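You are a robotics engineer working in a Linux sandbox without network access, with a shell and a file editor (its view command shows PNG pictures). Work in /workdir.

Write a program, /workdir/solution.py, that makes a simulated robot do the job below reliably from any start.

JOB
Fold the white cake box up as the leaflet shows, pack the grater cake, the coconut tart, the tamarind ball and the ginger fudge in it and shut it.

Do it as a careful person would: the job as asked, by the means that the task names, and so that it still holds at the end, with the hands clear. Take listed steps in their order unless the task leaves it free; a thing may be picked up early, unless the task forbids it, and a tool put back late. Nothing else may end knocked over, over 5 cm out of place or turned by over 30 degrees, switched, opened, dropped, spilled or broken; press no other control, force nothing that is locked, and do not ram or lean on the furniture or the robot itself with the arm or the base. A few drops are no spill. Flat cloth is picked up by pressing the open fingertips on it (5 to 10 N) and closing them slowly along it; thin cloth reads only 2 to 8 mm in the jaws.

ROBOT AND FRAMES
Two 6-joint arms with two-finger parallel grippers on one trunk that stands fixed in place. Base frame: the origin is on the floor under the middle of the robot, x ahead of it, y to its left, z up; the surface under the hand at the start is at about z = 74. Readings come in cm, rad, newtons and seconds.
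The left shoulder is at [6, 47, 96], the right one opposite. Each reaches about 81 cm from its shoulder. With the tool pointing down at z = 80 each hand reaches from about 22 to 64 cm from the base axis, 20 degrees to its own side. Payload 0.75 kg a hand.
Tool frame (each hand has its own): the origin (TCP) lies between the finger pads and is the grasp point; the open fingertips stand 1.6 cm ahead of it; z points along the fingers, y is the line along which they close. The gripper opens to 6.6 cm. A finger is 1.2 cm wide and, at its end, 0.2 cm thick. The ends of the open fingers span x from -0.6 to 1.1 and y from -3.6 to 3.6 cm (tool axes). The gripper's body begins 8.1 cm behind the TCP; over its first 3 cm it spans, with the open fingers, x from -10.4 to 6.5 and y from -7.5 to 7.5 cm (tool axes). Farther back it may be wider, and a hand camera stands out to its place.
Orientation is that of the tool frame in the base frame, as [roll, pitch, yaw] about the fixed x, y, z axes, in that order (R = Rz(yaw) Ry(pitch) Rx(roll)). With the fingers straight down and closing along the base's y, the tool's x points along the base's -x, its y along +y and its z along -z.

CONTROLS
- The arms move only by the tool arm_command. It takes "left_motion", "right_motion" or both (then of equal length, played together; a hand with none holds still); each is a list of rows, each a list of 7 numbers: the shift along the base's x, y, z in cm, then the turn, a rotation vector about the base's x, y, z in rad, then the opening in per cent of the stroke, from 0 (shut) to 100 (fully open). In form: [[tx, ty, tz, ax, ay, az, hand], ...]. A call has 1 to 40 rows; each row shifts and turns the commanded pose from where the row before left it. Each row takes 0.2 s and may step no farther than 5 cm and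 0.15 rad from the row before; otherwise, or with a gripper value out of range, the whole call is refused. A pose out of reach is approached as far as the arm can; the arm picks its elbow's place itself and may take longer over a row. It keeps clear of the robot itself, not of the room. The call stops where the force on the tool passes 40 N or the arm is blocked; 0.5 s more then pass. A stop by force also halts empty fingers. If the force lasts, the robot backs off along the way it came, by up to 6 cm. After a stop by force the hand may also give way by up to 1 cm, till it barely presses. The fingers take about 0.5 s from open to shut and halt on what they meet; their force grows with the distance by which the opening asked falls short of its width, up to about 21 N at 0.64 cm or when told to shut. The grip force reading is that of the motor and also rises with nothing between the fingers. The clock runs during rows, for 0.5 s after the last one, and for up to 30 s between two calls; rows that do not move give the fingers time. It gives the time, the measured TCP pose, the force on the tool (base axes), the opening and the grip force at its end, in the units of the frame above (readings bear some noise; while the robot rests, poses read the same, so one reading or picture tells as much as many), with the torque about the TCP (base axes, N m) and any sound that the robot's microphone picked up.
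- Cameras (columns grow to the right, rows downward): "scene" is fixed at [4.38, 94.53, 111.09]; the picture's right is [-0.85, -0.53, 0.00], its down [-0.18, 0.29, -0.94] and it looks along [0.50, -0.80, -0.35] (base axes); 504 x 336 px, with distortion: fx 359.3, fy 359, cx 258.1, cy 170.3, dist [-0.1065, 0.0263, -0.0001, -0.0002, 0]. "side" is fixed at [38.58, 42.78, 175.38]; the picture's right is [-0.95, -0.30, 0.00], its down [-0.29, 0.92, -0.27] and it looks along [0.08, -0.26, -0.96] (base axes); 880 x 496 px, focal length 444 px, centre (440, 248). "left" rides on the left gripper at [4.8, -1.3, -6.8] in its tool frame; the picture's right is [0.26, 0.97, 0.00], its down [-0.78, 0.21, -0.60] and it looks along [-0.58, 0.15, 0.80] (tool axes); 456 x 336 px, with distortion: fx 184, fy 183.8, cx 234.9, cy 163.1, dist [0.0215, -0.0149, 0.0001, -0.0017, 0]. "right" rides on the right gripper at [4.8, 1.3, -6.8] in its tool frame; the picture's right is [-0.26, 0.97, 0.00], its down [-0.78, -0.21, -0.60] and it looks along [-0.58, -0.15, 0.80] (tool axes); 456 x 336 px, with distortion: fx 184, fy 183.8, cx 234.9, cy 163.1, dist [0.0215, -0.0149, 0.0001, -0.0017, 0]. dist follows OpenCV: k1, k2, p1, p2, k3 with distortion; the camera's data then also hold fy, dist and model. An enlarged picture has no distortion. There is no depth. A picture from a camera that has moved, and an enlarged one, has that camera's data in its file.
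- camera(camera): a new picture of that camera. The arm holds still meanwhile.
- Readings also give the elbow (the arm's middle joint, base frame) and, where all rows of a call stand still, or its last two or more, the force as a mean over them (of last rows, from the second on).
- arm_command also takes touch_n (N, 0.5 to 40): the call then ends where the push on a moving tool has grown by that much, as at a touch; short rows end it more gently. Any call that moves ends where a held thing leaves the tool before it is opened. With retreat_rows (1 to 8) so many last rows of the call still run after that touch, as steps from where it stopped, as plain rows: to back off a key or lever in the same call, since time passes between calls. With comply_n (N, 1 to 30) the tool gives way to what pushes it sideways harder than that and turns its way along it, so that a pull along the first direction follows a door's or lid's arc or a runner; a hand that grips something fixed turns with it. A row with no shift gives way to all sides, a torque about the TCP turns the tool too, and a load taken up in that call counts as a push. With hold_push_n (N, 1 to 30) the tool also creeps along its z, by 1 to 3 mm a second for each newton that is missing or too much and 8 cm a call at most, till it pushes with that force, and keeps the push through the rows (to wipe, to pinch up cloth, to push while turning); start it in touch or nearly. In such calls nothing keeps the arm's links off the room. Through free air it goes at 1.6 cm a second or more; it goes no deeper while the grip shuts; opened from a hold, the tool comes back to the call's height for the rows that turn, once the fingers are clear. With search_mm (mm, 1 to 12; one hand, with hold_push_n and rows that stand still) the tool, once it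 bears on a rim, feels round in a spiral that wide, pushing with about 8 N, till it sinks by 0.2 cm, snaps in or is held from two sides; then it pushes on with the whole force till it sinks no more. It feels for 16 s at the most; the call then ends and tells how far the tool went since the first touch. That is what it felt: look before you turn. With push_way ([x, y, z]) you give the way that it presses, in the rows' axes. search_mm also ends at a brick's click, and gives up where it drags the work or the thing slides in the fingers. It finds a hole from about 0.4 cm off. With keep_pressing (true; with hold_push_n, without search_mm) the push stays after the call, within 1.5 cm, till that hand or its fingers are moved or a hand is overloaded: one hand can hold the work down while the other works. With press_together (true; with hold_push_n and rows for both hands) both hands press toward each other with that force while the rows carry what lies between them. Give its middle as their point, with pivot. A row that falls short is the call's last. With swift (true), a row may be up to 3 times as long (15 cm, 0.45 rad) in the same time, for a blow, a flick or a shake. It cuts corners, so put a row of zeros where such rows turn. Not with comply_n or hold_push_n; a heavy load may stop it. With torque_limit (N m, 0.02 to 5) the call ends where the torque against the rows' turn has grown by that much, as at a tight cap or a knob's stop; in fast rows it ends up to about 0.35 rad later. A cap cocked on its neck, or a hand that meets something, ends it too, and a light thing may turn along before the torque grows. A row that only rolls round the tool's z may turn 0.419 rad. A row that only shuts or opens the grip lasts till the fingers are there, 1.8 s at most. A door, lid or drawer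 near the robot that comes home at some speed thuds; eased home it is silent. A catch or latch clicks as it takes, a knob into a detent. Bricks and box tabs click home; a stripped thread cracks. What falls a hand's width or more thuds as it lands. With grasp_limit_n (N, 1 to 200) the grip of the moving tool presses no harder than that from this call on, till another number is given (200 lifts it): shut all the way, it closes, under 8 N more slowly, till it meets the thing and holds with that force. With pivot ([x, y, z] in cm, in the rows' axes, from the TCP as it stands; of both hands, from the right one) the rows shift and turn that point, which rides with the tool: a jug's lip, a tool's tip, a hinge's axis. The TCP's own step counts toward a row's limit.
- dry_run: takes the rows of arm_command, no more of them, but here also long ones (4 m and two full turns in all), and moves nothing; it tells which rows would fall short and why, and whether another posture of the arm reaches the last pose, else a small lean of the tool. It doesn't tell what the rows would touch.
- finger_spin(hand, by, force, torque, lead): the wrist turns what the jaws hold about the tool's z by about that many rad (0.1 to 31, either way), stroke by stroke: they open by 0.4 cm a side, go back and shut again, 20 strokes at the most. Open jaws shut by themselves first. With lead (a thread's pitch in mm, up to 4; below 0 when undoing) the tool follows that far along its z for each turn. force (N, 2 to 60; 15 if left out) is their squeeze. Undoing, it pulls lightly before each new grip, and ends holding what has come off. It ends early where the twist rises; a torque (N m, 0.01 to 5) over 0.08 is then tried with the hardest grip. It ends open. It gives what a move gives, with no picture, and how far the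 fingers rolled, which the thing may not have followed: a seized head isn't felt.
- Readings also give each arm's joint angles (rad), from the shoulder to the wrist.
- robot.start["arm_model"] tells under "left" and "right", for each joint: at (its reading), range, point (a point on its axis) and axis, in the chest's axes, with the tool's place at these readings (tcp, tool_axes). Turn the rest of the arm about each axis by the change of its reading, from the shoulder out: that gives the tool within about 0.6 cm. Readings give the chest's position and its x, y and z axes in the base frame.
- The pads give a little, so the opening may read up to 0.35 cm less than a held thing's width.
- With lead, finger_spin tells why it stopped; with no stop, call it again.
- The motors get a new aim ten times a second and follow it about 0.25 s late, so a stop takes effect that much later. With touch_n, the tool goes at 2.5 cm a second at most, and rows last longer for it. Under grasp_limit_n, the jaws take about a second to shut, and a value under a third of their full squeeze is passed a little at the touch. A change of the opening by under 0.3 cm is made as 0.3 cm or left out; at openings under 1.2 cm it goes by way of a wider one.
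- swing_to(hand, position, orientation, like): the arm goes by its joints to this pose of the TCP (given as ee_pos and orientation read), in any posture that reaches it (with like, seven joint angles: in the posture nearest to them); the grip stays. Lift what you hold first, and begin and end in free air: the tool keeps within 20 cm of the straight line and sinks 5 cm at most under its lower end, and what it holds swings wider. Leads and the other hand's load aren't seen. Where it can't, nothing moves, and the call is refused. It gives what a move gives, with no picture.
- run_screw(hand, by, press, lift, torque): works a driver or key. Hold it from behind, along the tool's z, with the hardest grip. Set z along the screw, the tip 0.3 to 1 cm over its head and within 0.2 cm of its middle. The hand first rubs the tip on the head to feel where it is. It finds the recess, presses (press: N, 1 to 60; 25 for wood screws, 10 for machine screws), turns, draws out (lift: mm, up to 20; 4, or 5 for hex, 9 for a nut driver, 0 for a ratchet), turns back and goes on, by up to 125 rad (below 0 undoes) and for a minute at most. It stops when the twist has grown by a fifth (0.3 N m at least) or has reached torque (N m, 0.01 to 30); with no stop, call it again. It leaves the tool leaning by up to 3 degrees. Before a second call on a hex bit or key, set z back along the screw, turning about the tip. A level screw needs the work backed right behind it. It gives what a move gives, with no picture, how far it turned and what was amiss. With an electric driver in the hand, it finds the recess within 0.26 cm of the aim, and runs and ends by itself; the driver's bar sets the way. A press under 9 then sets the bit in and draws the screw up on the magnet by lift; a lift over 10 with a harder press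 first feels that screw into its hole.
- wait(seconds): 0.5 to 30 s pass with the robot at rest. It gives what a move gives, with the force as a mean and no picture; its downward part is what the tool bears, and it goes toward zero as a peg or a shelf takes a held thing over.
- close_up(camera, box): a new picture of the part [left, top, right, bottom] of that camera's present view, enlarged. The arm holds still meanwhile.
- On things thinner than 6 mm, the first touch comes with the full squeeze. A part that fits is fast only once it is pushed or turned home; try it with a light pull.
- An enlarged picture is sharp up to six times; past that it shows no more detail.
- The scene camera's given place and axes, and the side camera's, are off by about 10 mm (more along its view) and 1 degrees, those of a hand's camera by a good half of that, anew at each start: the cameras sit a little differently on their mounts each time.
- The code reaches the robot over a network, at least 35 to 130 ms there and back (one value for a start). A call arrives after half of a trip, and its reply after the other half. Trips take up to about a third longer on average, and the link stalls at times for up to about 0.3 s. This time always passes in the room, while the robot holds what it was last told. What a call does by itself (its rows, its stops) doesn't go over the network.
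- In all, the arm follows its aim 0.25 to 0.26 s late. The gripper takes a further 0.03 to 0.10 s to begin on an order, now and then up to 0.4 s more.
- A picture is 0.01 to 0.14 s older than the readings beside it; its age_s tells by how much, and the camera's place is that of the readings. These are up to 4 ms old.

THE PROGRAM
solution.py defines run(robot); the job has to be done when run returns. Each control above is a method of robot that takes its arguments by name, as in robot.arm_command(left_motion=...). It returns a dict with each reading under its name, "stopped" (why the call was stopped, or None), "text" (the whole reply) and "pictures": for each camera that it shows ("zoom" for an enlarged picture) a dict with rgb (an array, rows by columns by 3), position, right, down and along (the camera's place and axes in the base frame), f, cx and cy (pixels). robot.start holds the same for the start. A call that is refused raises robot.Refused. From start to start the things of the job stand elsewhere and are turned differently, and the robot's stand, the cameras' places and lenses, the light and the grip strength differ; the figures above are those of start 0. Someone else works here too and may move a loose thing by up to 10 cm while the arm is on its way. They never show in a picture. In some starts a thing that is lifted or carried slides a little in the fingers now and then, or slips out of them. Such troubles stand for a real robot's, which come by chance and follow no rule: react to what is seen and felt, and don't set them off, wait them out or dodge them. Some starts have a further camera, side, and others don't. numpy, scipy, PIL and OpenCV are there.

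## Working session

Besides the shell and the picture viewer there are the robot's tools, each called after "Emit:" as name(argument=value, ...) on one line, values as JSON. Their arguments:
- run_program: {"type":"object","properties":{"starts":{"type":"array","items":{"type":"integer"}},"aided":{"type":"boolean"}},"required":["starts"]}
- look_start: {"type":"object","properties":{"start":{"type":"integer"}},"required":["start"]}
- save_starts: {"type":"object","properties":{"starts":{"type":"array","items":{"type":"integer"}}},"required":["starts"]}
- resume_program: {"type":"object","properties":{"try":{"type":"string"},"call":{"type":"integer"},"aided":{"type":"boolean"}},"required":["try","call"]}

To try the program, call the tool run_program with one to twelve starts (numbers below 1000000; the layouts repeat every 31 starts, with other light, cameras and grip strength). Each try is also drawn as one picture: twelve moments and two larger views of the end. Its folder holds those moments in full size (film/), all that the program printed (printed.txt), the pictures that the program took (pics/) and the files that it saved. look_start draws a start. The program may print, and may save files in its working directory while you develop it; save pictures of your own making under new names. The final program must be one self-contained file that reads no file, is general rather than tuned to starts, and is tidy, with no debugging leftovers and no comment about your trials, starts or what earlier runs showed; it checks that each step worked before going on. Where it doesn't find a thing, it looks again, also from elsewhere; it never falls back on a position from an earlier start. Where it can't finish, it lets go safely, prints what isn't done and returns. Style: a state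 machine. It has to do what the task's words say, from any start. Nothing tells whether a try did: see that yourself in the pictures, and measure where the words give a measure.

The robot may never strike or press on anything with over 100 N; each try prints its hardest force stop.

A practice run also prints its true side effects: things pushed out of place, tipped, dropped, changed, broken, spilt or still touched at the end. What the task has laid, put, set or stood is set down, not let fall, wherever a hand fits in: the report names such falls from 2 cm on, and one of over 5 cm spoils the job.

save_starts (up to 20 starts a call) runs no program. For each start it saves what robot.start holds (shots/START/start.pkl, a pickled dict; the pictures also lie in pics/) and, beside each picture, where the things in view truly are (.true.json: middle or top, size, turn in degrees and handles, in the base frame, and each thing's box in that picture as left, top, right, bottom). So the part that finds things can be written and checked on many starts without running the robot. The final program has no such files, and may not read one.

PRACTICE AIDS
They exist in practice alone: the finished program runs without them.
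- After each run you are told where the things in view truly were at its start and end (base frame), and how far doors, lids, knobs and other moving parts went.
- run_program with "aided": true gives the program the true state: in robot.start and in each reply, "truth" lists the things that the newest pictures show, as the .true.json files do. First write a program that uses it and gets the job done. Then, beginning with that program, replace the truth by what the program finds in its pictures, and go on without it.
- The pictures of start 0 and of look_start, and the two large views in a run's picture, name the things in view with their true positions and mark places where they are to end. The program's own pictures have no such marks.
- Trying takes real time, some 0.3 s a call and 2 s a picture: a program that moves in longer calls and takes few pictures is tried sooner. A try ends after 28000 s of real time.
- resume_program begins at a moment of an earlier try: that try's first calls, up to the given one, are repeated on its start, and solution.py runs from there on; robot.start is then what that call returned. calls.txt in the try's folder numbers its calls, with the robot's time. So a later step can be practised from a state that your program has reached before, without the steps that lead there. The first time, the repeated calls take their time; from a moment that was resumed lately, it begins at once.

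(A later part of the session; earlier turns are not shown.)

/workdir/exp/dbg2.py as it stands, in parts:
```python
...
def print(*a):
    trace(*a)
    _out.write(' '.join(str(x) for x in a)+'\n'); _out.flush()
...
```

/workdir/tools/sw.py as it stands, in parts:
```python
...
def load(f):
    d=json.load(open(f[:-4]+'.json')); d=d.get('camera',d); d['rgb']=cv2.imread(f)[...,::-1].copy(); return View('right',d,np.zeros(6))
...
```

```bash
cd /workdir && cat exp/dbg2.py; cat exp/ns.py; cat tools/rep.py | head -50
```

```text
import pickle,time,base64,zlib,traceback
np.set_printoptions(precision=2,suppress=True,linewidth=200)
_out=open('out.txt','w')
_tr=open('trace.txt','w')
def trace(*a): _tr.write(' '.join(str(x) for x in a).strip()+'\n'); _tr.flush()
def print(*a):
    trace(*a)
    _out.write(' '.join(str(x) for x in a)+'\n'); _out.flush()
short=lambda k:k.replace('left ','L').replace('right ','R').replace('front','f').replace('back','b').replace(' ','').replace('lidwing','wing').replace('lidflap','flap').replace('innerwall','inner').replace('walltop','top')
class DJob(Machine):
    def __init__(s,robot):
        if globals().get('NOSIDE') and NOSIDE(robot): robot.start['pictures'].pop('side',None)
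        s.T={}; s.n=0; s.shown={}; s.fresh=set(); s.looks=[]; s.saved={}; s.tag=''
        if 'STATE' in globals():
            st=pickle.loads(zlib.decompress(base64.b64decode(STATE))); now=dict(robot.start); robot.start.update(st['start']); robot.start['pictures']={}
            Job.__init__(s,robot); s.now=now; s.restore(st)
        else:
            s.start0={k:robot.start[k] for k in ('arm_model','chest position')}
            s.pics0={k:{**v,'rgb':np.full_like(v['rgb'],128)} for k,v in robot.start['pictures'].items() if k in ('scene','side')}
            Job.__init__(s,robot)
        s.note(robot.start)
    verbose=''
    KEEP=('done','tray','home','sweets','lifted','grasp','n','T','start0','pics0','tries','stands','packed','settled','tops')
    def mark(s):
        t=s.tracker; b=t.box
        st=dict(start=s.start0,own={k:getattr(s,k) for k in s.KEEP if hasattr(s,k)},box=b and (b.origin,b.axes,b.folds),errors=t.errors,P=t.P.astype('f4'),room=dict(vars(s.room)),busy=[h.name for h in s.busy],hands=[(h.opening,h.sense) for h in s.hands])
        s.saved[s.n]=base64.b64encode(zlib.compress(pickle.dumps(st))).decode(); pickle.dump(s.saved,open('states.pkl','wb'))
    def restore(s,st):
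        vars(s).update(st['own']); t=s.tracker; t.box=Box(*st['box']); t.errors=st['errors']; t.P=st['P'].astype(float)+1e-7*np.eye(t.SIZE); vars(s.room).update(st['room']); s.busy={getattr(s,n) for n in st['busy']}
        for h,(o,se) in zip(s.hands,st['hands']): h.opening,h.sense,h.kin.errors=o,se,t.errors[t.ARM[h.name]:][:6]
        s.fixed=[s.view(k,v) for k,v in s.pics0.items()]; s.first=None
    def note(s,r):
        for t in r.get('truth',[]):
            n=t['name'].replace('white cake box','box').replace('box ',''); s.T[n]=t; s.fresh.add(n)
    def call(s,control,**a):
        k=getattr(s,'split',0); keys=[x for x in a if x.endswith('_motion')]
        if k and control=='arm_command' and len(a[keys[0]])>k:
            for i in range(0,len(a[keys[0]]),k):
                r=s.call(control,**{**a,**{x:a[x][i:i+k] for x in keys}})
                if r['stopped']: break
            return r
        r=Job.call(s,control,**a); s.n+=1; s.note(r)
        if control=='arm_command' and s.box:
            for h in s.hands:
                if h.name+'_motion' in a: s.say('%dr'%len(a[h.name+'_motion'])+('P' if 'hold_push_n' in a else '')+(' STOP' if r['stopped'] else ''),h,h.name[0] in s.verbose)
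        if getattr(s,'each',None) and control=='arm_command': s.peek('',*s.each)
        for l in r['text'].split('\n'):
            if 'out of reach' in l: print('  !',s.n,l[:5],l[55:170]); break
            if 'heard' in l or 'click' in l or 'thud' in l: print('  !',s.n,l[:100])
        return r
    def view(s,name,picture):
        v=Job.view(s,name,picture); v.picture=picture; return v
    def look(s,*hands,**o):
        s.fresh=set(); t0=time.process_time(); s.expect(slide=0,turn=0,bend=0); t=s.tracker; before=dict(n=s.n,box=(t.box.origin,t.box.axes,t.box.folds),errors=t.errors.copy(),P=t.P.copy(),lifted=s.lifted)
        update=t.update
        def spy(views,*a):
            before.update(P=t.P.copy(),views=[(v.name,{**v.picture,'rgb':cv2.imencode('.jpg',v.picture['rgb'],[1,97])[1]},v.joints,v.slack) for v in views],T={k:s.T[k] for k in s.fresh}); s.looks.append(before); return update(views,*a)
        t.update=spy
        try: return Job.look(s,*hands,**o)
        finally: t.update=update; s.report('%.1fs'%(time.process_time()-t0))
    def report(s,text=''):
        b=s.box; T=s.T.get('box'); o=[]
        for k in NAMES[1:]:
            e=b.folds[k]; tr=s.T[k].get('now') if k in s.fresh else None; key=e if tr is None else tr
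            if abs(key-s.shown.get(k,0))>4 or (tr is not None and abs(e-tr)>7): o.append('%s=%.0f/%s'%(short(k),e,'?' if tr is None else round(tr))); s.shown[k]=key
        d='' if 'box' not in s.fresh else 'd%s %.0f'%((b.at(0,0,.15)-T['centre']).round(1),wrapped(b.yaw-T['yaw']))
        print('  ',s.n,'%.2f'%s.tracker.share,text,'(%.1f %.1f %.0f)'%(*b.origin[:2],b.yaw),d,*o)
    def glance(s):
        f,v=Job.glance(s); print('      see',s.n,*['%s %s %d'%(k.split()[1],(p-s.T[k]['centre'])[:2].round(1) if k in s.T else p.round(1),wrapped(4*(y-s.T[k]['yaw']))/4 if k in s.T and len(SWEETS[k][0])==8 else 0) for k,(p,y) in f.items()]); return f,v
    def bring(s,name,way):
        w=s.right.width
        try: Job.bring(s,name,way)
        finally: print('      width %.2f'%w)
    def spot_tray(s,*a):
        Job.spot_tray(s,*a); t=s.T.get('cooling tray'); print('      tray',s.room.corner,s.tray[0][:2].round(1),round(s.tray[1]),'true',t and (t['centre'][:2],t['yaw']))
    def approach(s,hand,way,variants,*a):
        poses,v=Job.approach(s,hand,way,variants,*a); m=hand.kin.follow(hand.q,poses)[1]
        print('     ',hand.name[0],np.round(np.array(v,float)).astype(int).tolist(),'m%.2f'%m); return poses,v
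    def say(s,t,h=None,loud=True):
        h=h or s.left; B=yawed(s.box.yaw); o=s.box.level().origin; f=lambda v:'('+' '.join('%.1f'%x for x in v)+')'; tips=[B.T@(h.tip+k*h.R[:,1]*h.width/2-o) for k in ((-1,1) if h.width>.8 else (0,))]
        (print if loud else trace)('     ',s.n,t,h.name[0],'w%.2f'%h.width,*map(f,tips),'F',*(B.T@h.force).round().astype(int))
    def peek(s,text='',*names):
        s.fresh=set(); b=s.box; v=s.fixed[-1]; s.tracker.aim(v); c=v.project(b.at(0,getattr(s,'peekY',-6),3)); r=getattr(s,'peekR',55); r=s.call('close_up',camera=v.name,box=[int(x) for x in (c[0]-r*1.3,c[1]-r,c[0]+r*1.3,c[1]+r)])
        print('       >',text,*['%s=%s'%(short(k),round(s.T[k].get('now')) if k in s.fresh else '?') for k in names or FRONT+SIDES],np.round(s.T['box']['centre'][:2],1))
    def do(s,state,*a):
        s.mark(); print(s.n,state,*[x for x in a if not isinstance(x,(Box,Hand))],'t%d'%s.now['time_s']); getattr(s,state)(*a)
    def step(s,state,*a):
        s.mark(); print(s.n,state.__name__,*[x for x in a if isinstance(x,str)],'t%d'%s.now['time_s'])
        if getattr(s,'until',None)==state.__name__: raise SystemError('until')
        return Machine.step(s,state,*a)
    def close(s):
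        s.mark(); print('END',s.n); pickle.dump(s.looks,open('looks.pkl','wb'))
def run(robot):
    j=DJob(robot)
    try: script(j)
    except Exception as e: print('EXC',j.n,traceback.format_exc()[-500:])
    j.close()
NOSIDE=lambda robot:True
def script(j):
    j.run()
import sys,glob,re,os
n=sys.argv[1] if len(sys.argv)>1 else '1'
runs=sorted(glob.glob('/workdir/runs/*'))
runs=runs[-int(n):] if len(n)<3 else [r for a in sys.argv[1:] for r in runs if os.path.basename(r).startswith(a)]
ab={'find_blank':'','learn_left':'','learn_right':'','survey':'sv','place_blank':'pl','draw_blank':'pl','lift_lid':'lid','take_front':'tf','raise_side':'S','turn_ear':'E','soften_back':'soft','release_front':'','carry':'c','turn_front_ear':'FE','lift_front':'lf','roll_front':'roll','seat_front':'seat','raise_wing':'W','raise_flap':'flap','raise_back':'back','pack':'p','check_packing':'chk','move_tray':'tray'}
for r in runs:
    o=[]; L=open(r+'/out.txt').read().split('\n'); last={}
    for i,l in enumerate(L):
        m=re.match(r'(\d+) (\w+) ?(.*?) ?t\d+$',l)
        if m:
            s=ab.get(m[2],m[2]); a=m[3]
            key={'S':a[:1].upper()+'side','E':a[:1].upper()+'bear','FE':a[:1].upper()+'fear','W':a[:1].upper()+'wing','flap':'flap','roll':'fwall','lf':'fwall','lid':'lid','shut':'lid'}.get(s)
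            v=''
            for k in L[i+1:]:
                if re.match(r'\d+ \w+ .*t\d+$|END',k): break
                g=key and re.search(r' %s=(\S+)'%key,k)
                if g: v='='+g[1]
            if s: o.append((m[1]+':' if key or s=='chk' else '')+s+(a[:1] if s in('S','E','FE','W') else '')+v)
        elif l and not l.startswith(' ') and not l.startswith('END'): o.append('['+l[:110]+']')
        elif 'thud' in l: o.append('THUD')
    print(os.path.basename(r),' '.join(o))
```

```bash
cd /workdir && grep -nE "^(44[0-9]|45[0-9]|46[0-9]|47[0-6]) " runs/191_start21/trace.txt | cut -d: -f2- | cut -c1-200; echo; sed -n 455,475p runs/191_start21/calls.txt | cut -c1-200; ls runs/191_start21/pics | awk -F_ '$1>=455 && $1<=476' | grep png; grep -n "raise_back" runs/191_start10/out.txt
```

```text
442 0.89 0.2s (38.3 11.1 -21) d[0.2 0.2 0. ] -0
443 2r l w6.59 (0.1 29.4 9.5) (0.1 35.8 7.9) F 12 4 -2
444 3r l w6.59 (-0.1 27.7 4.1) (-0.1 34.1 2.5) F 3 2 4
445 2r l w6.59 (-0.1 27.1 3.5) (-0.1 33.5 1.9) F -3 -1 4
446 12r l w0.43 (0.2 30.2 5.3) F -2 -1 -6
447 10r l w0.43 (0.1 30.2 2.9) F 4 2 4
448 6rP l w0.18 (0.1 28.9 1.4) F -6 1 7
449 11r l w3.49 (0.5 28.6 2.7) (0.5 31.9 1.5) F -11 -4 4
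450 5r l w3.49 (0.2 32.2 11.0) (0.2 35.4 9.8) F -2 -1 -6
453 0.83 1.1s (38.4 11.1 -22) d[0.2 0.2 0.1] 0 bwall=1/? flap=75/62 Rwing=98/?
453 raise_back t796
454 32r l w0.00 (-0.1 34.5 9.0) F -13 -9 2
457 0.85 0.2s (38.4 11.2 -22) d[0.2 0.2 0.1] 0 flap=71/62
458 2r l w0.00 (0.0 34.6 9.0) F 14 10 -5
459 4r l w0.00 (-0.0 34.0 2.3) F -6 -4 4
460 2r l w0.00 (-0.2 31.8 0.5) F 3 2 2
461 22r l w0.00 (0.2 7.5 7.5) F 9 2 -5
464 0.83 0.7s (38.4 11.1 -22) d[0.2 0.1 0. ] 0 bwall=85/87 lid=33/31 flap=71/?
465 19r l w0.00 (-0.2 34.2 11.7) F -12 -8 1
466 5r r w0.00 (-0.2 -3.1 6.9) F 0 -1 -6
469 0.64 2.0s (37.9 10.3 -25) d[0.2 0.1 0. ] -3 bwall=9/? lid=25/? flap=71/62
469 carry t821
470 14r r w6.59 (11.3 -29.1 21.5) (8.6 -23.1 21.4) F 3 11 1
471 40r l w3.49 (-9.2 5.4 16.5) (-6.0 6.8 16.1) F 13 -4 1
472 6r l w3.49 (-10.1 3.3 9.7) (-6.6 3.2 9.6) F 2 -1 4
474 0.18 0.4s (37.9 10.3 -25) d[ 6.2 24.3 -0.8] -28 lid=25/10 flap=71/69 Rwing=98/103
475 6r l w5.00 (-10.7 3.0 14.5) (-5.7 2.9 14.3) F -1 1 -5
476 18r l w6.59 (-12.7 18.6 22.4) (-15.5 24.6 22.6) F 7 0 -2

455 804.9 s close_up
456 805.0 s camera
457 805.2 s camera
458 806.3 s arm_command
459 807.8 s arm_command
460 808.8 s arm_command
461 813.8 s arm_command
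462 814.2 s close_up
463 814.3 s camera
464 814.5 s camera
465 819.5 s arm_command
466 821.2 s arm_command
467 821.3 s close_up
468 821.4 s camera
469 821.6 s camera
470 827.0 s arm_command
471 835.7 s arm_command
472 837.5 s arm_command
473 837.6 s close_up
474 837.8 s camera
475 840.1 s arm_command
455_left.png
458_zoom.png
459_left.png
460_right.png
467_zoom.png
468_left.png
469_right.png
123:453 raise_back t735
```

```bash
cd /workdir && cat src/ways.py; cat tools/pk.py
```

```text
# ---------------------------------------------------------------- ways of the hands

OUTER, MIDDLE, INNER = 1, 0, -1
BACK, LID = PANELS['back wall'][1][1], PANELS['lid'][1][1]
FRONT = ('front wall', 'wall top', 'inner wall')
OVERLAP, HOLD = 1.8, 2.8
SPOTS = {'grater cake': (3.1, 2.2), 'ginger fudge': (-3.1, 3), 'coconut tart': (-3, -2.9), 'tamarind ball': (3.2, -3)}
SWAYS = (0, -10, 10, -20, 20, -30, 30)


class Section:
    """Hand poses in a cut across a crease. A point is (out from the crease, up); a lean tips the hand outward,
    a sway tips it along the crease, and a flip rolls it half round."""

    def __init__(self, point, axes, sway=0, flip=False):
        self.point, self.axes, self.sway, self.flip = point, axes, sway, flip

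    def place(self, point):
        return self.point + self.axes @ [-point[0], 0, point[1]]

    def at(self, point, lean=0, opening=0, finger=OUTER, rows=1):
        """The pose that puts one fingertip, or the middle between both, at a point."""
        (c, s), (cos, sin) = polar(lean), polar(self.sway)
        across = self.axes @ [c, 0, s]
        R = frame(self.axes @ [cos * s, sin, -cos * c], across) @ (FLIP if self.flip else np.eye(3))
        return self.place(point) + finger * across * opening / 2 - TIP * R[:, 2], R, opening, rows

    def pinch(self, angle, radius, opening=0, rows=1, height=CARD / 2):
        """The pose of fingers astride a panel folded by an angle, their tips at a radius from the crease."""
        return self.at(polar(angle, radius) + [0, height], 90 - angle, opening, MIDDLE, rows)

    def local(self, place):
        return ((place - self.point) @ self.axes)[::2] * [-1, 1]

    def where(self, hand, finger=OUTER):
        across = hand.R[:, 1] * np.sign(hand.R[:, 1] @ self.axes[:, 0])
        return self.local(hand.tip - finger * across * hand.width / 2)


def above(pose, height):
    return (pose[0] + height * UP, *pose[1:3])


def stay(rows):
    return None, None, None, rows


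def swayed(sways=SWAYS, cost=.003):
    return {(sway, flip): abs(sway) * cost for sway in sways for flip in (False, True)}


def pointing(spot, heading, lean, flip, opening=0.):
    """Both fingertips level at a spot, the fingers pointing down and toward a heading."""
    return Section(spot, yawed(heading - 90), lean, flip).at((0, 0), 0, opening, MIDDLE)


def press_way(spot, heading, lean, flip):
    pose = pointing(spot, heading, lean, flip)
    return [above(pose, 7), above(pose, 1.2), pose]


def slide_way(spot, goal, *variant):
    pose = pointing(spot, *variant)
    return [above(pose, 8), above(pose, 1), pointing(goal, *variant)]


def lid_way(box, sway, flip):
    """Up to the far edge of the flat lid with the open fingers, and round with that edge."""
    cut, length = Section(*box.crease('lid'), sway, flip), DEPTH['lid'] + DEPTH['lid flap']
    return [cut.at(point, 20, STROKE) for point in ((length + 1, 7), (length + .8, .3), polar(58, length))]


def front_way(box, sway, flip):
    """Under the raised front edge of the blank, and shut on it."""
    edge = box.at(-4, -18.87, CARD / 2, 'inner wall')
    cut, height = Section(np.r_[edge[:2], TABLE], yawed(box.yaw + 90), sway, flip), edge[2] - TABLE
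    z = max(.7, height - 2.6)
    out = .5 - (height - z) * np.tan(np.radians(40))
    return [cut.at((out + 2.5, z + 4), 40, STROKE), cut.at((out + 2.5, z), 40, STROKE), cut.at((out, z), 40, STROKE),
            cut.at((out - .4, z + 1), 40, 0, rows=8), cut.at((out, z + 10), 40, 0)]


def catch_way(box, down, name, top, along, sway, end_sway, flip):
    """Astride a panel's raised edge, shut on it, and round with it about its crease, which by then lies as in `down`."""
    angle, depth, radius = box.folds[name], DEPTH[name], DEPTH[name] - OVERLAP
    cut, lean = Section(*box.crease(name, along), sway, flip), np.clip(75 - angle, 10, 25)
    back = polar(90 - lean)
    under = polar(angle, depth) + [0, CARD / 2] + polar(-lean, np.interp(angle, (20, 60), (.6, 1.5))) - (depth - radius + .2) * back
    under += max(0, TABLE + .5 - cut.place(under)[2]) * np.array([.1, 1])
    way = [cut.at(point, lean, STROKE) for point in (under + 6 * back + [.7, 0], under + [.7, 0], under)]
    way.append(cut.pinch(90 - lean, radius, rows=12))
    for a in (86, 98, 110, min(top, 122), 100 if top > 122 else 70):
        cut = Section(*down.crease(name, along), np.interp(a, (70, 98), (sway, end_sway)), flip)
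        way.append(cut.pinch(a, radius, height=.3))
    return way + (flatten_way(cut, depth, top) if top > 122 else [cut.pinch(70, r, 3.5, 3) for r in (radius, radius + 9)])


def flatten_way(cut, depth, top):
    """The inner finger goes to stand on the card, while the outer one sweeps a standing panel over and lets it rise."""
    def span(point, rows=4):
        d = point - np.array([-5.1, CARD])
        return cut.at(point, -np.degrees(np.arctan2(d[1], d[0])), min(np.linalg.norm(d), STROKE), rows=rows)
    radius = depth - 1.15
    way = [(*above(span((.7, radius - .4)), .6), 10), span((-1.2, radius - .6))]
    way += [span(polar(angle, radius + .1) + [0, CARD], 5) for angle in (144, 152, top)]
    return way + [cut.at(point, 0, 4, rows=4) for point in (polar(130, depth - .6), (1.2, depth - .5), (1.2, 10))]


def ear_way(box, name, top, sway, end_sway, flip):
    """Astride a standing ear from above, shut on it, round about its upright crease and back to square."""
    side, end = np.sign(PANELS[name][3][1])
    corner, angle = box.at(side * 8.15, end * 8.33, CARD / 2), box.folds[name]
    slant = np.clip(88 - box.folds[PANELS[name][0]], 0, 10)
    up = box.axes @ np.insert(polar(90 - slant) * [side, 1], 1, 0)

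    def pose(a, height, opening, rows=1):
        along, (c, s) = spin(up * np.radians(a) * side * end) @ box.axes[:, 1] * end, polar(np.interp(a, (20, 90), (sway, end_sway)))
        R = frame(s * along - c * up, np.cross(up, along)) @ (FLIP if flip else np.eye(3))
        return corner + up * height + along * np.interp(a, (30, 120), (4., 4.4)) - TIP * R[:, 2], R, opening, rows
    wide = np.interp(angle, (70, 100), (4.5, 3))
    way = [pose(angle, 9, wide), pose(angle, 2.9, wide), pose(angle, 2.9, 0, 6)]
    return way + [pose(a, 2.9, 0, 2) for a in (*np.linspace(angle, top, 11)[1:], *np.linspace(top, 95, 4)[1:])]


def carry_way(box, goal, along, sway, flip):
    """Astride the left side wall, shut on it, and on with it to a new stand."""
    here, there = (Section(*b.crease('left side', along), sway, flip) for b in (box, goal))
    angle = np.clip(box.folds['left side'], 80, 95)
    return [here.pinch(angle, 9, 3.5), here.pinch(angle, 2.6, 3.5), here.pinch(angle, 2.6, rows=6), there.pinch(angle, 2.6, rows=10)]


def scoop_way(box, sway, flip):
    """Under the edge of the flat front with the open fingers, up with it, and back. A bent front is propped up by its wall."""
    cut, length = Section(*box.crease('front wall'), sway, flip), 10.2
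    if box.folds['wall top'] + box.folds['inner wall'] > 40:
        out = max(cut.local(box.at(0, -18.87, 0, 'inner wall'))[0], 5.2) + 2
        points = [(out + 2, 8), (out, .4), (4.6, .6)] + [polar(a, 4.1) + [.2, 0] for a in (20, 35, 50, 70, 92)]
        return [cut.at(point, 48, rows=3) for point in points + [(6, 5), (12, 11.5)]]
    points = [(length + 1.7, 7), (length + 1.7, .4)] + [polar(a, length) - polar(48, .9) for a in (9, 15, 25, 35, 47)]
    points += [polar(58, 9), polar(73, 8.4), polar(88, 7.8), polar(98, 7.5), (8, 6.5), (12, 11.5)]
    return [cut.at(point, 42, 6.5, rows=2) for point in points]


def roll_way(box, sway, flip):
    """Astride the inner wall, shut on it, up with the front wall and on over the top."""
    cut = Section(*box.crease('front wall'), sway, flip)
    point = cut.local(box.at(0, PANELS['inner wall'][1][1] - HOLD, CARD / 2, 'inner wall'))
    finger = np.clip(sum(box.folds[name] for name in FRONT), 68, 135)
    way = [cut.at(point + polar(finger, d), 90 - finger, w, MIDDLE, n) for d, w, n in ((7, 5, 1), (0, 5, 1), (0, 0, 8))]
    for wall, inner in ((60, 78), (74, 90), (84, 104), (92, 118), (98, 131), (102, 143), (104, 154)):
        point = polar(wall, DEPTH['front wall']) + polar(inner, DEPTH['wall top'] + HOLD) + [0, CARD / 2]
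        way.append(cut.at(point, 90 - max(inner, finger), 0, MIDDLE, 2))
    return way


def hand_over_way(cut, pinched):
    """From the pinch on the rolled-over inner wall: the outer finger keeps it down while the other comes out from under it."""
    hinge = pinched - polar(154, HOLD)
    return [cut.at(hinge + polar(angle, HOLD) + [0, .4], lean, opening, OUTER, rows) for angle, lean, opening, rows in
            ((163, -50, 1.2, 3), (170, -30, 3, 5), (176, -10, 4, 3), (180, 14, 4, 5), (180, 14, 0, 12), (180, 0, 0, 4))]


def tuck_way(cut, out):
    """The inner finger stays on the inner wall, the outer one steps over the front wall, and both go down astride."""
    way = [cut.at((out, z), lean, opening, INNER, rows) for z, lean, opening, rows in
           ((5.6, -32, 0, 6), (5.6, -32, 5.5, 16), (5.5, -15, 5.5, 4), (5.5, 18, 5.5, 7))]
    return way + [cut.at((.2, z), lean, opening, OUTER, 5) for z, lean, opening in ((3.7, 22, 3.6), (3.4, 14, 3), (2.9, 4, 2.6), (2.2, 0, 3), (1, 0, 3))]


def rock_way(cut, leans):
    """Shut on the doubled front wall and rock, which lifts the tabs over the base and then pulls them into their slots."""
    return [(*cut.at((.25, 1), lean, 1.)[:2], 0, 6) for lean in leans]


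def pack_way(box, name, place, yaw, heading, turn, lean, flip):
    """Astride a sweet, up with it, over the box's wall and down; the hand keeps its lean, so the sweet stays level."""
    def grasp(spot, toward, opening):
        p, R, *_ = pointing(spot + 1.3 * UP, toward, lean, flip)
        return p + .6 * R[:, 2], R, opening
    solid = SWEETS[name][0]
    heading += wrapped(4 * (yaw - heading)) / 4 * (len(solid) == 8)
    width = np.ptp(solid @ yawed(heading - yaw)[:, 1])
    pick, held = (grasp(place, heading, opening) for opening in (min(width + 2.6, STROKE), 0))
    put, free = (grasp(box.at(*SPOTS[name], CARD + .3), box.yaw + 90 + turn, opening) for opening in (0, width + .9))
    return [above(pick, 8), above(pick, 2.4), pick, above(held, 8), above(put, 7.5), above(put, 2), put, free, above(free, 9)]


def wall_way(box, sway, flip):
    """Under the far end of the lid with shut fingers, and up and along it till the back wall stands."""
    cut = Section(*box.crease('back wall'), sway, flip)
    low = np.clip(cut.local(box.crease('lid flap')[0])[1] - 1.6, .5, 3.5)
    points = [((26, 9), 46), ((25.5, low + 1.5), 46), ((23.3, low), 46), ((20, low), 46), ((19, 3.7), 50),
              ((13, 9), 55), ((7.8, 9.3), 55), ((3.9, 8.5), 55), ((1.6, 7.4), 55), ((-1.8, 7.3), 47)]
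    return [cut.at(point, lean, rows=3) for point, lean in points]


def lower_way(box, sway, flip):
    """On from the standing wall: one finger bears down on the lid while the other stands behind the wall."""
    cut = Section(*box.crease('back wall'), sway, flip)

    def fork(lid, behind, rows):
        ahead = STROKE * polar(35)[0] - behind
        return cut.at((-ahead, 5.2 + ahead / np.tan(np.radians(lid))), 35, STROKE, INNER, rows)
    return [cut.at((-4.2, 8.3), 40, rows=4), fork(53, 2.1, 8), fork(58, 1.3, 4), fork(64, .6, 5), fork(80, .6, 8), fork(87, .6, 6)]


def stop_way(box, turn, lean, flip):
    """The right hand's way: behind the front wall as a stop, then up to the lid's flap, in with it, and away."""
    def on_flap(lid, flap, radius):
        return box.folded({'back wall': 88, 'lid': lid, 'lid flap': flap}).at(0, 29.86 + radius, -.45, 'lid flap')
    lid, flap = np.clip(box.closure - 89, 60, 64) if box.closure < 163 else 77, min(box.folds['lid flap'], 70)
    spots = [box.at(0, y, z) for y, z in ((-13, 9), (-11, 4), (-9.2, 4), (-14, 4.5), (-14, 11.5))]
    spots += [on_flap(lid + sag, angle, 2.7) for sag, angle in ((0, flap - 35), (0, flap), (1, 85), (2, 114))]
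    spots += [on_flap(80, 118, 2.1), on_flap(84, 110, 1.5), box.at(0, -12, 9)]
    return [(*pointing(spot, box.yaw + 90 + turn, lean, flip, 3)[:3], rows) for spot, rows in zip(spots, [4] * 9 + [8, 6, 4])]
import sys,glob,cv2,numpy as np,os
run=sorted(glob.glob('/workdir/runs/*'))[-1] if sys.argv[1]=='last' else glob.glob('/workdir/runs/%s_*'%sys.argv[1])[0]
pat=sys.argv[2]; cols=int(sys.argv[3]); w=int(sys.argv[4]); fs=sorted(glob.glob(run+'/pics/*%s*.png'%pat))
fs=eval('fs[%s]'%sys.argv[5]) if len(sys.argv)>5 else fs
ims=[]
for f in fs:
    i=cv2.imread(f); i=cv2.resize(i,(w,int(w*.75)),interpolation=cv2.INTER_AREA); cv2.putText(i,os.path.basename(f)[:-4],(3,14),0,.45,(0,0,255),1); ims.append(i)
ims+=[ims[0]*0]*(-len(ims)%cols)
cv2.imwrite('/workdir/view/a.png',np.vstack([np.hstack(ims[i:i+cols]) for i in range(0,len(ims),cols)]))
```

```bash
cd /workdir && ls runs/191_start21/pics | grep png | wc -l; ls runs/191_start21/pics | grep png | tail -25 | tr '\n' ' '; python3 - <<'E'
import cv2,numpy as np,pickle
L=pickle.load(open('runs/191_start21/looks.pkl','rb'))
ims=[]
for l in L:
    if 460<=l['n']<=474:
        print(l['n'],[(v[0]) for v in l['views']],{k:(np.round(t['centre'],1).tolist(),t.get('yaw'),t.get('now')) for k,t in l['T'].items() if k in('box','back wall','lid','cooling tray')})
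        for v in l['views']:
            ims.append(cv2.resize(cv2.imdecode(v[1]['rgb'],1)[...,::-1],(400,300)))
ims+=[ims[0]*0]*(-len(ims)%3)
cv2.imwrite('view/a.png',np.vstack([np.hstack(ims[i:i+3]) for i in range(0,len(ims),3)]))
E
```

```text
191
503_zoom.png 504_left.png 505_right.png 510_zoom.png 511_left.png 512_right.png 516_zoom.png 517_left.png 518_right.png 522_zoom.png 523_left.png 527_zoom.png 528_left.png 532_left.png 533_scene.png 537_left.png 538_scene.png 542_left.png 543_scene.png 547_left.png 548_scene.png 552_left.png 553_scene.png 557_left.png 558_scene.png 461 ['scene', 'left', 'right'] {'back wall': ([41.4, 19.1, 76.6], None, 87.2), 'lid': ([40.0, 15.6, 86.2], None, 31.1), 'box': ([38.2, 11.0, 74.1], -22.0, None)}
466 ['scene', 'left', 'right'] {'box': ([37.7, 10.2, 74.1], -22.0, None)}
472 ['scene', 'left'] {'lid': ([30.7, 6.3, 79.9], None, 9.5), 'box': ([31.7, -14.0, 75.0], 3.0, None)}
```

View /workdir/view/a.png

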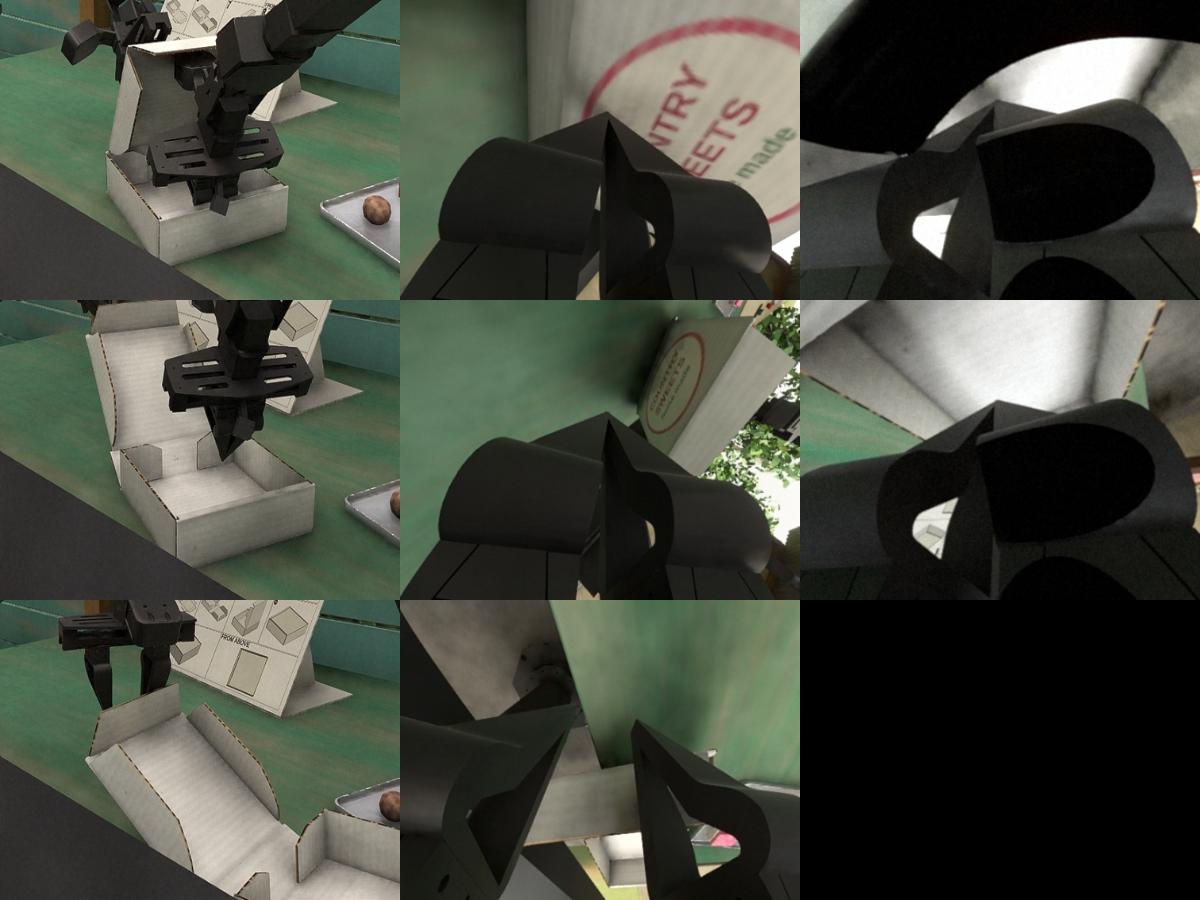

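```bash
cd /workdir && python3 - <<'E'
import pickle,glob,re,numpy as np
for r in sorted(glob.glob('runs/181*')+glob.glob('runs/191*')):
    out=open(r+'/out.txt').read().split('\n')
    ns=[int(l.split()[0]) for l in out if re.match(r'\d+ raise_back',l)]
    if not ns: continue
    L=pickle.load(open(r+'/looks.pkl','rb'))
    L2=[l for l in L if l['n']>ns[-1]][1:6]
    g=lambda l,k: round(l['T'][k]['now']) if k in l['T'] and l['T'][k].get('now') is not None else None
    print(r[5:],[(l['n'],g(l,'back wall'),g(l,'lid'),'e',round(l['box'][2]['back wall']),round(l['box'][2]['lid'])) for l in L2])
E
sed -n 1,400p src/sight.py | grep -n "class Tracker" 
```

```text
181_start10 [(493, 90, 27, 'e', 87, 34), (499, None, None, 'e', 14, 14), (506, 36, 8, 'e', 33, 12), (514, 35, 8, 'e', 33, 11), (527, 35, None, 'e', 33, 11)]
181_start11 [(512, 90, 29, 'e', 87, 34), (518, None, None, 'e', 14, 14), (525, 36, 12, 'e', 36, 13), (533, 36, 12, 'e', 36, 12), (546, 36, None, 'e', 36, 12)]
181_start18 [(495, 90, 26, 'e', 87, 34), (501, None, None, 'e', 14, 14), (508, 38, 6, 'e', 37, 7), (517, 36, 5, 'e', 37, 6), (530, 36, None, 'e', 37, 5)]
181_start25 [(536, 90, 28, 'e', 87, 34), (542, None, None, 'e', 14, 14), (549, 36, 7, 'e', 34, 8), (557, 35, 6, 'e', 35, 9), (570, 35, None, 'e', 34, 9)]
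181_start27 [(494, 90, 29, 'e', 87, 34), (500, 38, None, 'e', 14, 14), (507, 38, 12, 'e', 40, 11), (516, 38, 12, 'e', 40, 11), (527, 38, None, 'e', 40, 11)]
181_start28 [(492, 90, 28, 'e', 87, 34), (498, None, None, 'e', 14, 14), (505, 38, 12, 'e', 39, 11), (513, 38, 12, 'e', 39, 11), (528, 38, None, 'e', 38, 12)]
181_start29 [(479, 90, 29, 'e', 87, 34), (485, None, None, 'e', 14, 14), (492, 36, 11, 'e', 36, 11), (500, 35, 11, 'e', 36, 11), (513, 35, None, 'e', 35, 11)]
181_start3 [(496, 90, 26, 'e', 87, 34), (502, None, None, 'e', 14, 14), (509, 36, 6, 'e', 36, 6), (518, 35, 5, 'e', 35, 6), (531, 35, None, 'e', 35, 5)]
181_start30 [(500, 90, 28, 'e', 87, 34), (506, None, None, 'e', 14, 14), (513, 36, 8, 'e', 35, 11), (522, 36, 8, 'e', 35, 10), (534, 36, None, 'e', 35, 9)]
181_start4 [(478, 90, 28, 'e', 87, 34), (484, None, None, 'e', 14, 14), (491, 38, 10, 'e', 38, 11), (499, 37, 10, 'e', 38, 10), (511, 37, None, 'e', 38, 9)]
191_start10 [(461, 90, 28, 'e', 87, 34), (466, None, None, 'e', 14, 14), (472, 34, 9, 'e', 19, 12), (477, None, None, 'e', 19, 12), (484, None, None, 'e', 33, 26)]
191_start14 [(417, 90, 29, 'e', 87, 34), (422, None, None, 'e', 14, 14), (428, 38, 11, 'e', 39, 10), (435, 37, 11, 'e', 39, 10), (448, 37, None, 'e', 38, 10)]
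191_start21 [(461, 87, 31, 'e', 87, 34), (466, None, None, 'e', 14, 14), (472, None, 10, 'e', 9, 25), (477, 27, None, 'e', 9, 25)]
191_start5 [(515, 90, 30, 'e', 87, 34), (520, None, None, 'e', 14, 14), (526, 33, 11, 'e', 32, 13), (534, 33, 11, 'e', 33, 12), (547, 33, None, 'e', 34, 11)]
191_start6 [(418, 90, 28, 'e', 87, 34), (423, None, None, 'e', 14, 14), (429, 37, 12, 'e', 38, 16), (436, 37, 12, 'e', 38, 15), (448, 37, None, 'e', 39, 16)]
191_start655 [(419, 90, 27, 'e', 87, 34), (424, None, None, 'e', 14, 14), (430, 36, 9, 'e', 31, 17), (437, 35, 9, 'e', 32, 16), (451, 35, None, 'e', 32, 16)]
180:class Tracker:
```

```bash
cd /workdir && sed -n '/^class Tracker/,$p' src/sight.py
```

```text
class Tracker:
    """Least-squares estimate, with its covariance, of the box and of the errors of cameras and joints."""
    CAMERA = {'scene': 0, 'side': 6, 'left': 12, 'right': 18}
    ARM = {'left': 24, 'right': 30}
    POSE, FOLD, SIZE = 36, 41, 41 + len(NAMES)
    WEIGHT = .25

    def __init__(self, arms):
        self.arms, self.errors, self.box = arms, np.zeros(self.POSE), None
        fixed, mount, joints = [1.] * 3 + [.016] * 3, [.45] * 3 + [.008] * 3, [.02, .012, .014, .04, .03, .03]
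        self.P = np.diag(np.square(2 * fixed + 2 * mount + 2 * joints + [0.] * (self.SIZE - self.POSE)))

    def loosen(self, index, sigma, anew):
        if anew:
            self.P[index], self.P[:, index] = 0, 0
        self.P[index, index] += np.square(sigma)

    def expect(self, box=None, slide=.3, turn=1., lift=0., bend=1., folds=()):
        """Tell how far the box may be from where it is thought to be; folds: name -> (angle, doubt), in degrees."""
        box = box or self.box
        self.box, tilt = box if lift else box.stood(*box.origin[:2], box.yaw), max(lift / 12, .006)
        self.loosen(self.POSE + np.array([0, 1, 5]), [slide, slide, np.radians(turn)], False)
        self.loosen(self.POSE + np.array([2, 3, 4]), [max(lift, .03), tilt, tilt], True)
        self.loosen(np.arange(self.FOLD + 1, self.SIZE), np.radians(bend), False)
        self.assume(dict(folds))

    def assume(self, folds):
        for name, (angle, doubt) in folds.items():
            self.box = self.box.folded({name: angle})
            self.loosen(self.FOLD + NAMES.index(name), np.radians(doubt), True)

    def aim(self, view, errors=None, own=0):
        """Put a view's camera where it truly is."""
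        errors = self.errors if errors is None else errors
        axes, eye = view.given
        if view.name in self.ARM:
            eye, axes = self.arms[view.name].displaced(view.joints, errors[self.ARM[view.name]:][:6], eye, axes)
        error = errors[self.CAMERA[view.name]:][:6] + own
        view.eye, view.axes = eye + axes @ error[:3], axes @ spin(error[3:])
        return view

    def state(self, x, views):
        """The box for the corrections x; the views' cameras are set to match."""
        for k, view in enumerate(views):
            self.aim(view, self.errors + x[:self.POSE], x[self.SIZE + 6 * k:][:6])
        folds = {name: self.box.folds[name] + np.degrees(x[self.FOLD + k]) for k, name in enumerate(NAMES) if k}
        return Box(self.box.origin + x[self.POSE:][:3], spin(x[self.POSE + 3:][:3]) @ self.box.axes, folds)

    def measure(self, x, views, reach):
        """Edge candidates of all views, and how each correction moves the model's edges across them."""
        box, moves = self.state(x, views), np.zeros((len(NAMES), len(x), 6))
        moves[0, self.POSE:][:6] = twists(np.eye(3), box.origin, True)
        for k, name in list(enumerate(NAMES))[1:]:
            point, axes = box.crease(name)
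            moves[k] = moves[NAMES.index(PANELS[name][0])]
            moves[k, self.FOLD + k] = twists(axes[:, 1:2], point + axes[:, 2] * CARD / 2)
        found = []
        for k, view in enumerate(views):
            edges, camera = view.edges(box, reach), np.zeros((len(x), 6))
            if edges:
                camera[self.CAMERA[view.name]:][:6] = camera[self.SIZE + 6 * k:][:6] = twists(view.axes, view.eye, True)
                if view.name in self.ARM:
                    joints = self.arms[view.name].chain(view.joints)[0]
                    camera[self.ARM[view.name]:][:6] = [twists(axis[:, None], point)[0] for axis, point in joints]
                J = np.einsum('ndk,nk->nd', (moves - camera)[edges.panel], edges.wrench)
                found.append((J, *edges.peaks(), np.hypot(.7, .06 * edges.scale)))
        return [np.concatenate(part) for part in zip(*found)] if found else None

    def anneal(self, x, views, information, window, stages):
        """Draw the model onto the nearest edges through ever narrower windows."""
        H = information
        for reach, widths in stages:
            measured = self.measure(x, views, reach)
            if not measured:
                break
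            J, strength, place, least = measured
            spread, step = np.sqrt(((J @ window) * J).sum(1)), np.zeros(len(x))
            for width in widths:
                s = np.clip(width * spread, least, reach / 2.5)
                near = strength ** 2 * np.exp(-.5 * ((place - (J @ step)[:, None]) / s[:, None]) ** 2)
                total = near.sum(1) + 1e-9
                weight = self.WEIGHT * total / (total + .15) / s ** 2
                H = information + J.T @ (J * weight[:, None])
                step = np.linalg.solve(H, J.T @ (weight * (near * place).sum(1) / total) - information @ x)
            x = x + step
        return x, H

    def scan(self, x, views, k, sigma):
        """Try one crease at all likely angles."""
        name, x = NAMES[k - self.FOLD], x.copy()
        ends = np.radians([-70, 120] if 'ear' in name else [-20, 96] if name in ('front wall', 'back wall') else [-20, 125])
        low, high = np.clip(np.radians(self.box.folds[name]) + np.array([-3, 3]) * sigma, *ends) - np.radians(self.box.folds[name])
        tries = np.arange(low, high + .01, .06)
        scores = []
        for x[k] in tries:
            box = self.state(x, views)
            scores.append(self.WEIGHT * sum(view.evidence(box)[0] for view in views) - .5 * (x[k] / sigma) ** 2)
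        x[k] = tries[np.argmax(scores)]
        return x

    def fit(self, views, start=None):
        """Corrections, their information, the evidence for them and the share of edges found."""
        own = np.repeat([view.slack for view in views], 3)
        prior = block_diag(self.P, np.diag(np.square(own))) + 1e-9 * np.eye(self.SIZE + 6 * len(views))
        x, window = np.zeros(len(prior)), prior.copy()
        if start is not None:
            pose = self.POSE + np.array([0, 1, 5])
            x[pose] = start
            prior[pose, pose] += np.square(start)
        information, sigma = np.linalg.inv(prior), np.sqrt(np.diag(prior))
        wide = [k for k in range(self.FOLD + 1, self.SIZE) if sigma[k] > .1]
        for _ in range(2):
            x, _ = self.anneal(x, views, information, window, ((36, (1.2, 1.2, 1, .8, .6)), (18, (.5, .4, .3, .2, .15))))
            if not wide:
                break
            for k in wide:
                x = self.scan(x, views, k, sigma[k])
                window[k], window[:, k], window[k, k] = 0, 0, .04 ** 2
        x, H = self.anneal(x, views, information, window, ((8, (.2, .15, .1, .05)), (6, (0, 0, 0))))
        box = self.state(x, views)
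        score, found, seen = np.sum([view.evidence(box) for view in views], 0)
        return score, found / (seen + 10), x, H

    def accept(self, views, x, H):
        self.box, self.errors = self.state(x, views), self.errors + x[:self.POSE]
        self.P = np.linalg.inv(H)[:self.SIZE, :self.SIZE]
        for name, k in self.ARM.items():
            self.arms[name].errors = self.errors[k:k + 6]

    def search(self, views, box, *extent):
        return search(views, lambda view: self.aim(view).silhouette(box), box.origin, *extent)

    def update(self, views, outcomes=({},)):
        """Fit the pictures under the likeliest of some sets of folds, searching wider if need be; False if the box is not found."""
        box, P, fits, start = self.box, self.P, [], None
        while True:
            for folds in outcomes:
                self.box, self.P = box, P.copy()
                self.assume(folds)
                fits.append((*self.fit(views, start), self.box, self.P))
            _, self.share, x, H, self.box, self.P = max(fits, key=lambda fit: fit[0])
            if self.share > .8 or start is not None:
                break
            _, shift, turn = self.search(views, self.box, 12, 30)
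            start = np.r_[shift[:2], np.radians(turn)]
        if self.share > .48:
            self.accept(views, x, H)
        return self.share > .48

    def find_blank(self, views):
        """Find the flat blank anywhere on the table."""
        guesses = []
        for yaw in range(0, 360, 60):
            box = Box([46, 25, TABLE], yawed(yaw))
            score, shift, turn = self.search(views, box, 26, 30, 2)
            guesses.append((score, Box(box.origin + shift, yawed(yaw + turn))))
        self.expect(box, 1.5, 4, bend=0)
        fits = []
        for _, self.box in sorted(guesses, key=lambda guess: -guess[0])[:4]:
            fits.append((self.fit(views)[0], self.box))
        self.box = max(fits, key=lambda fit: fit[0])[1]
        return self.update(views)
```

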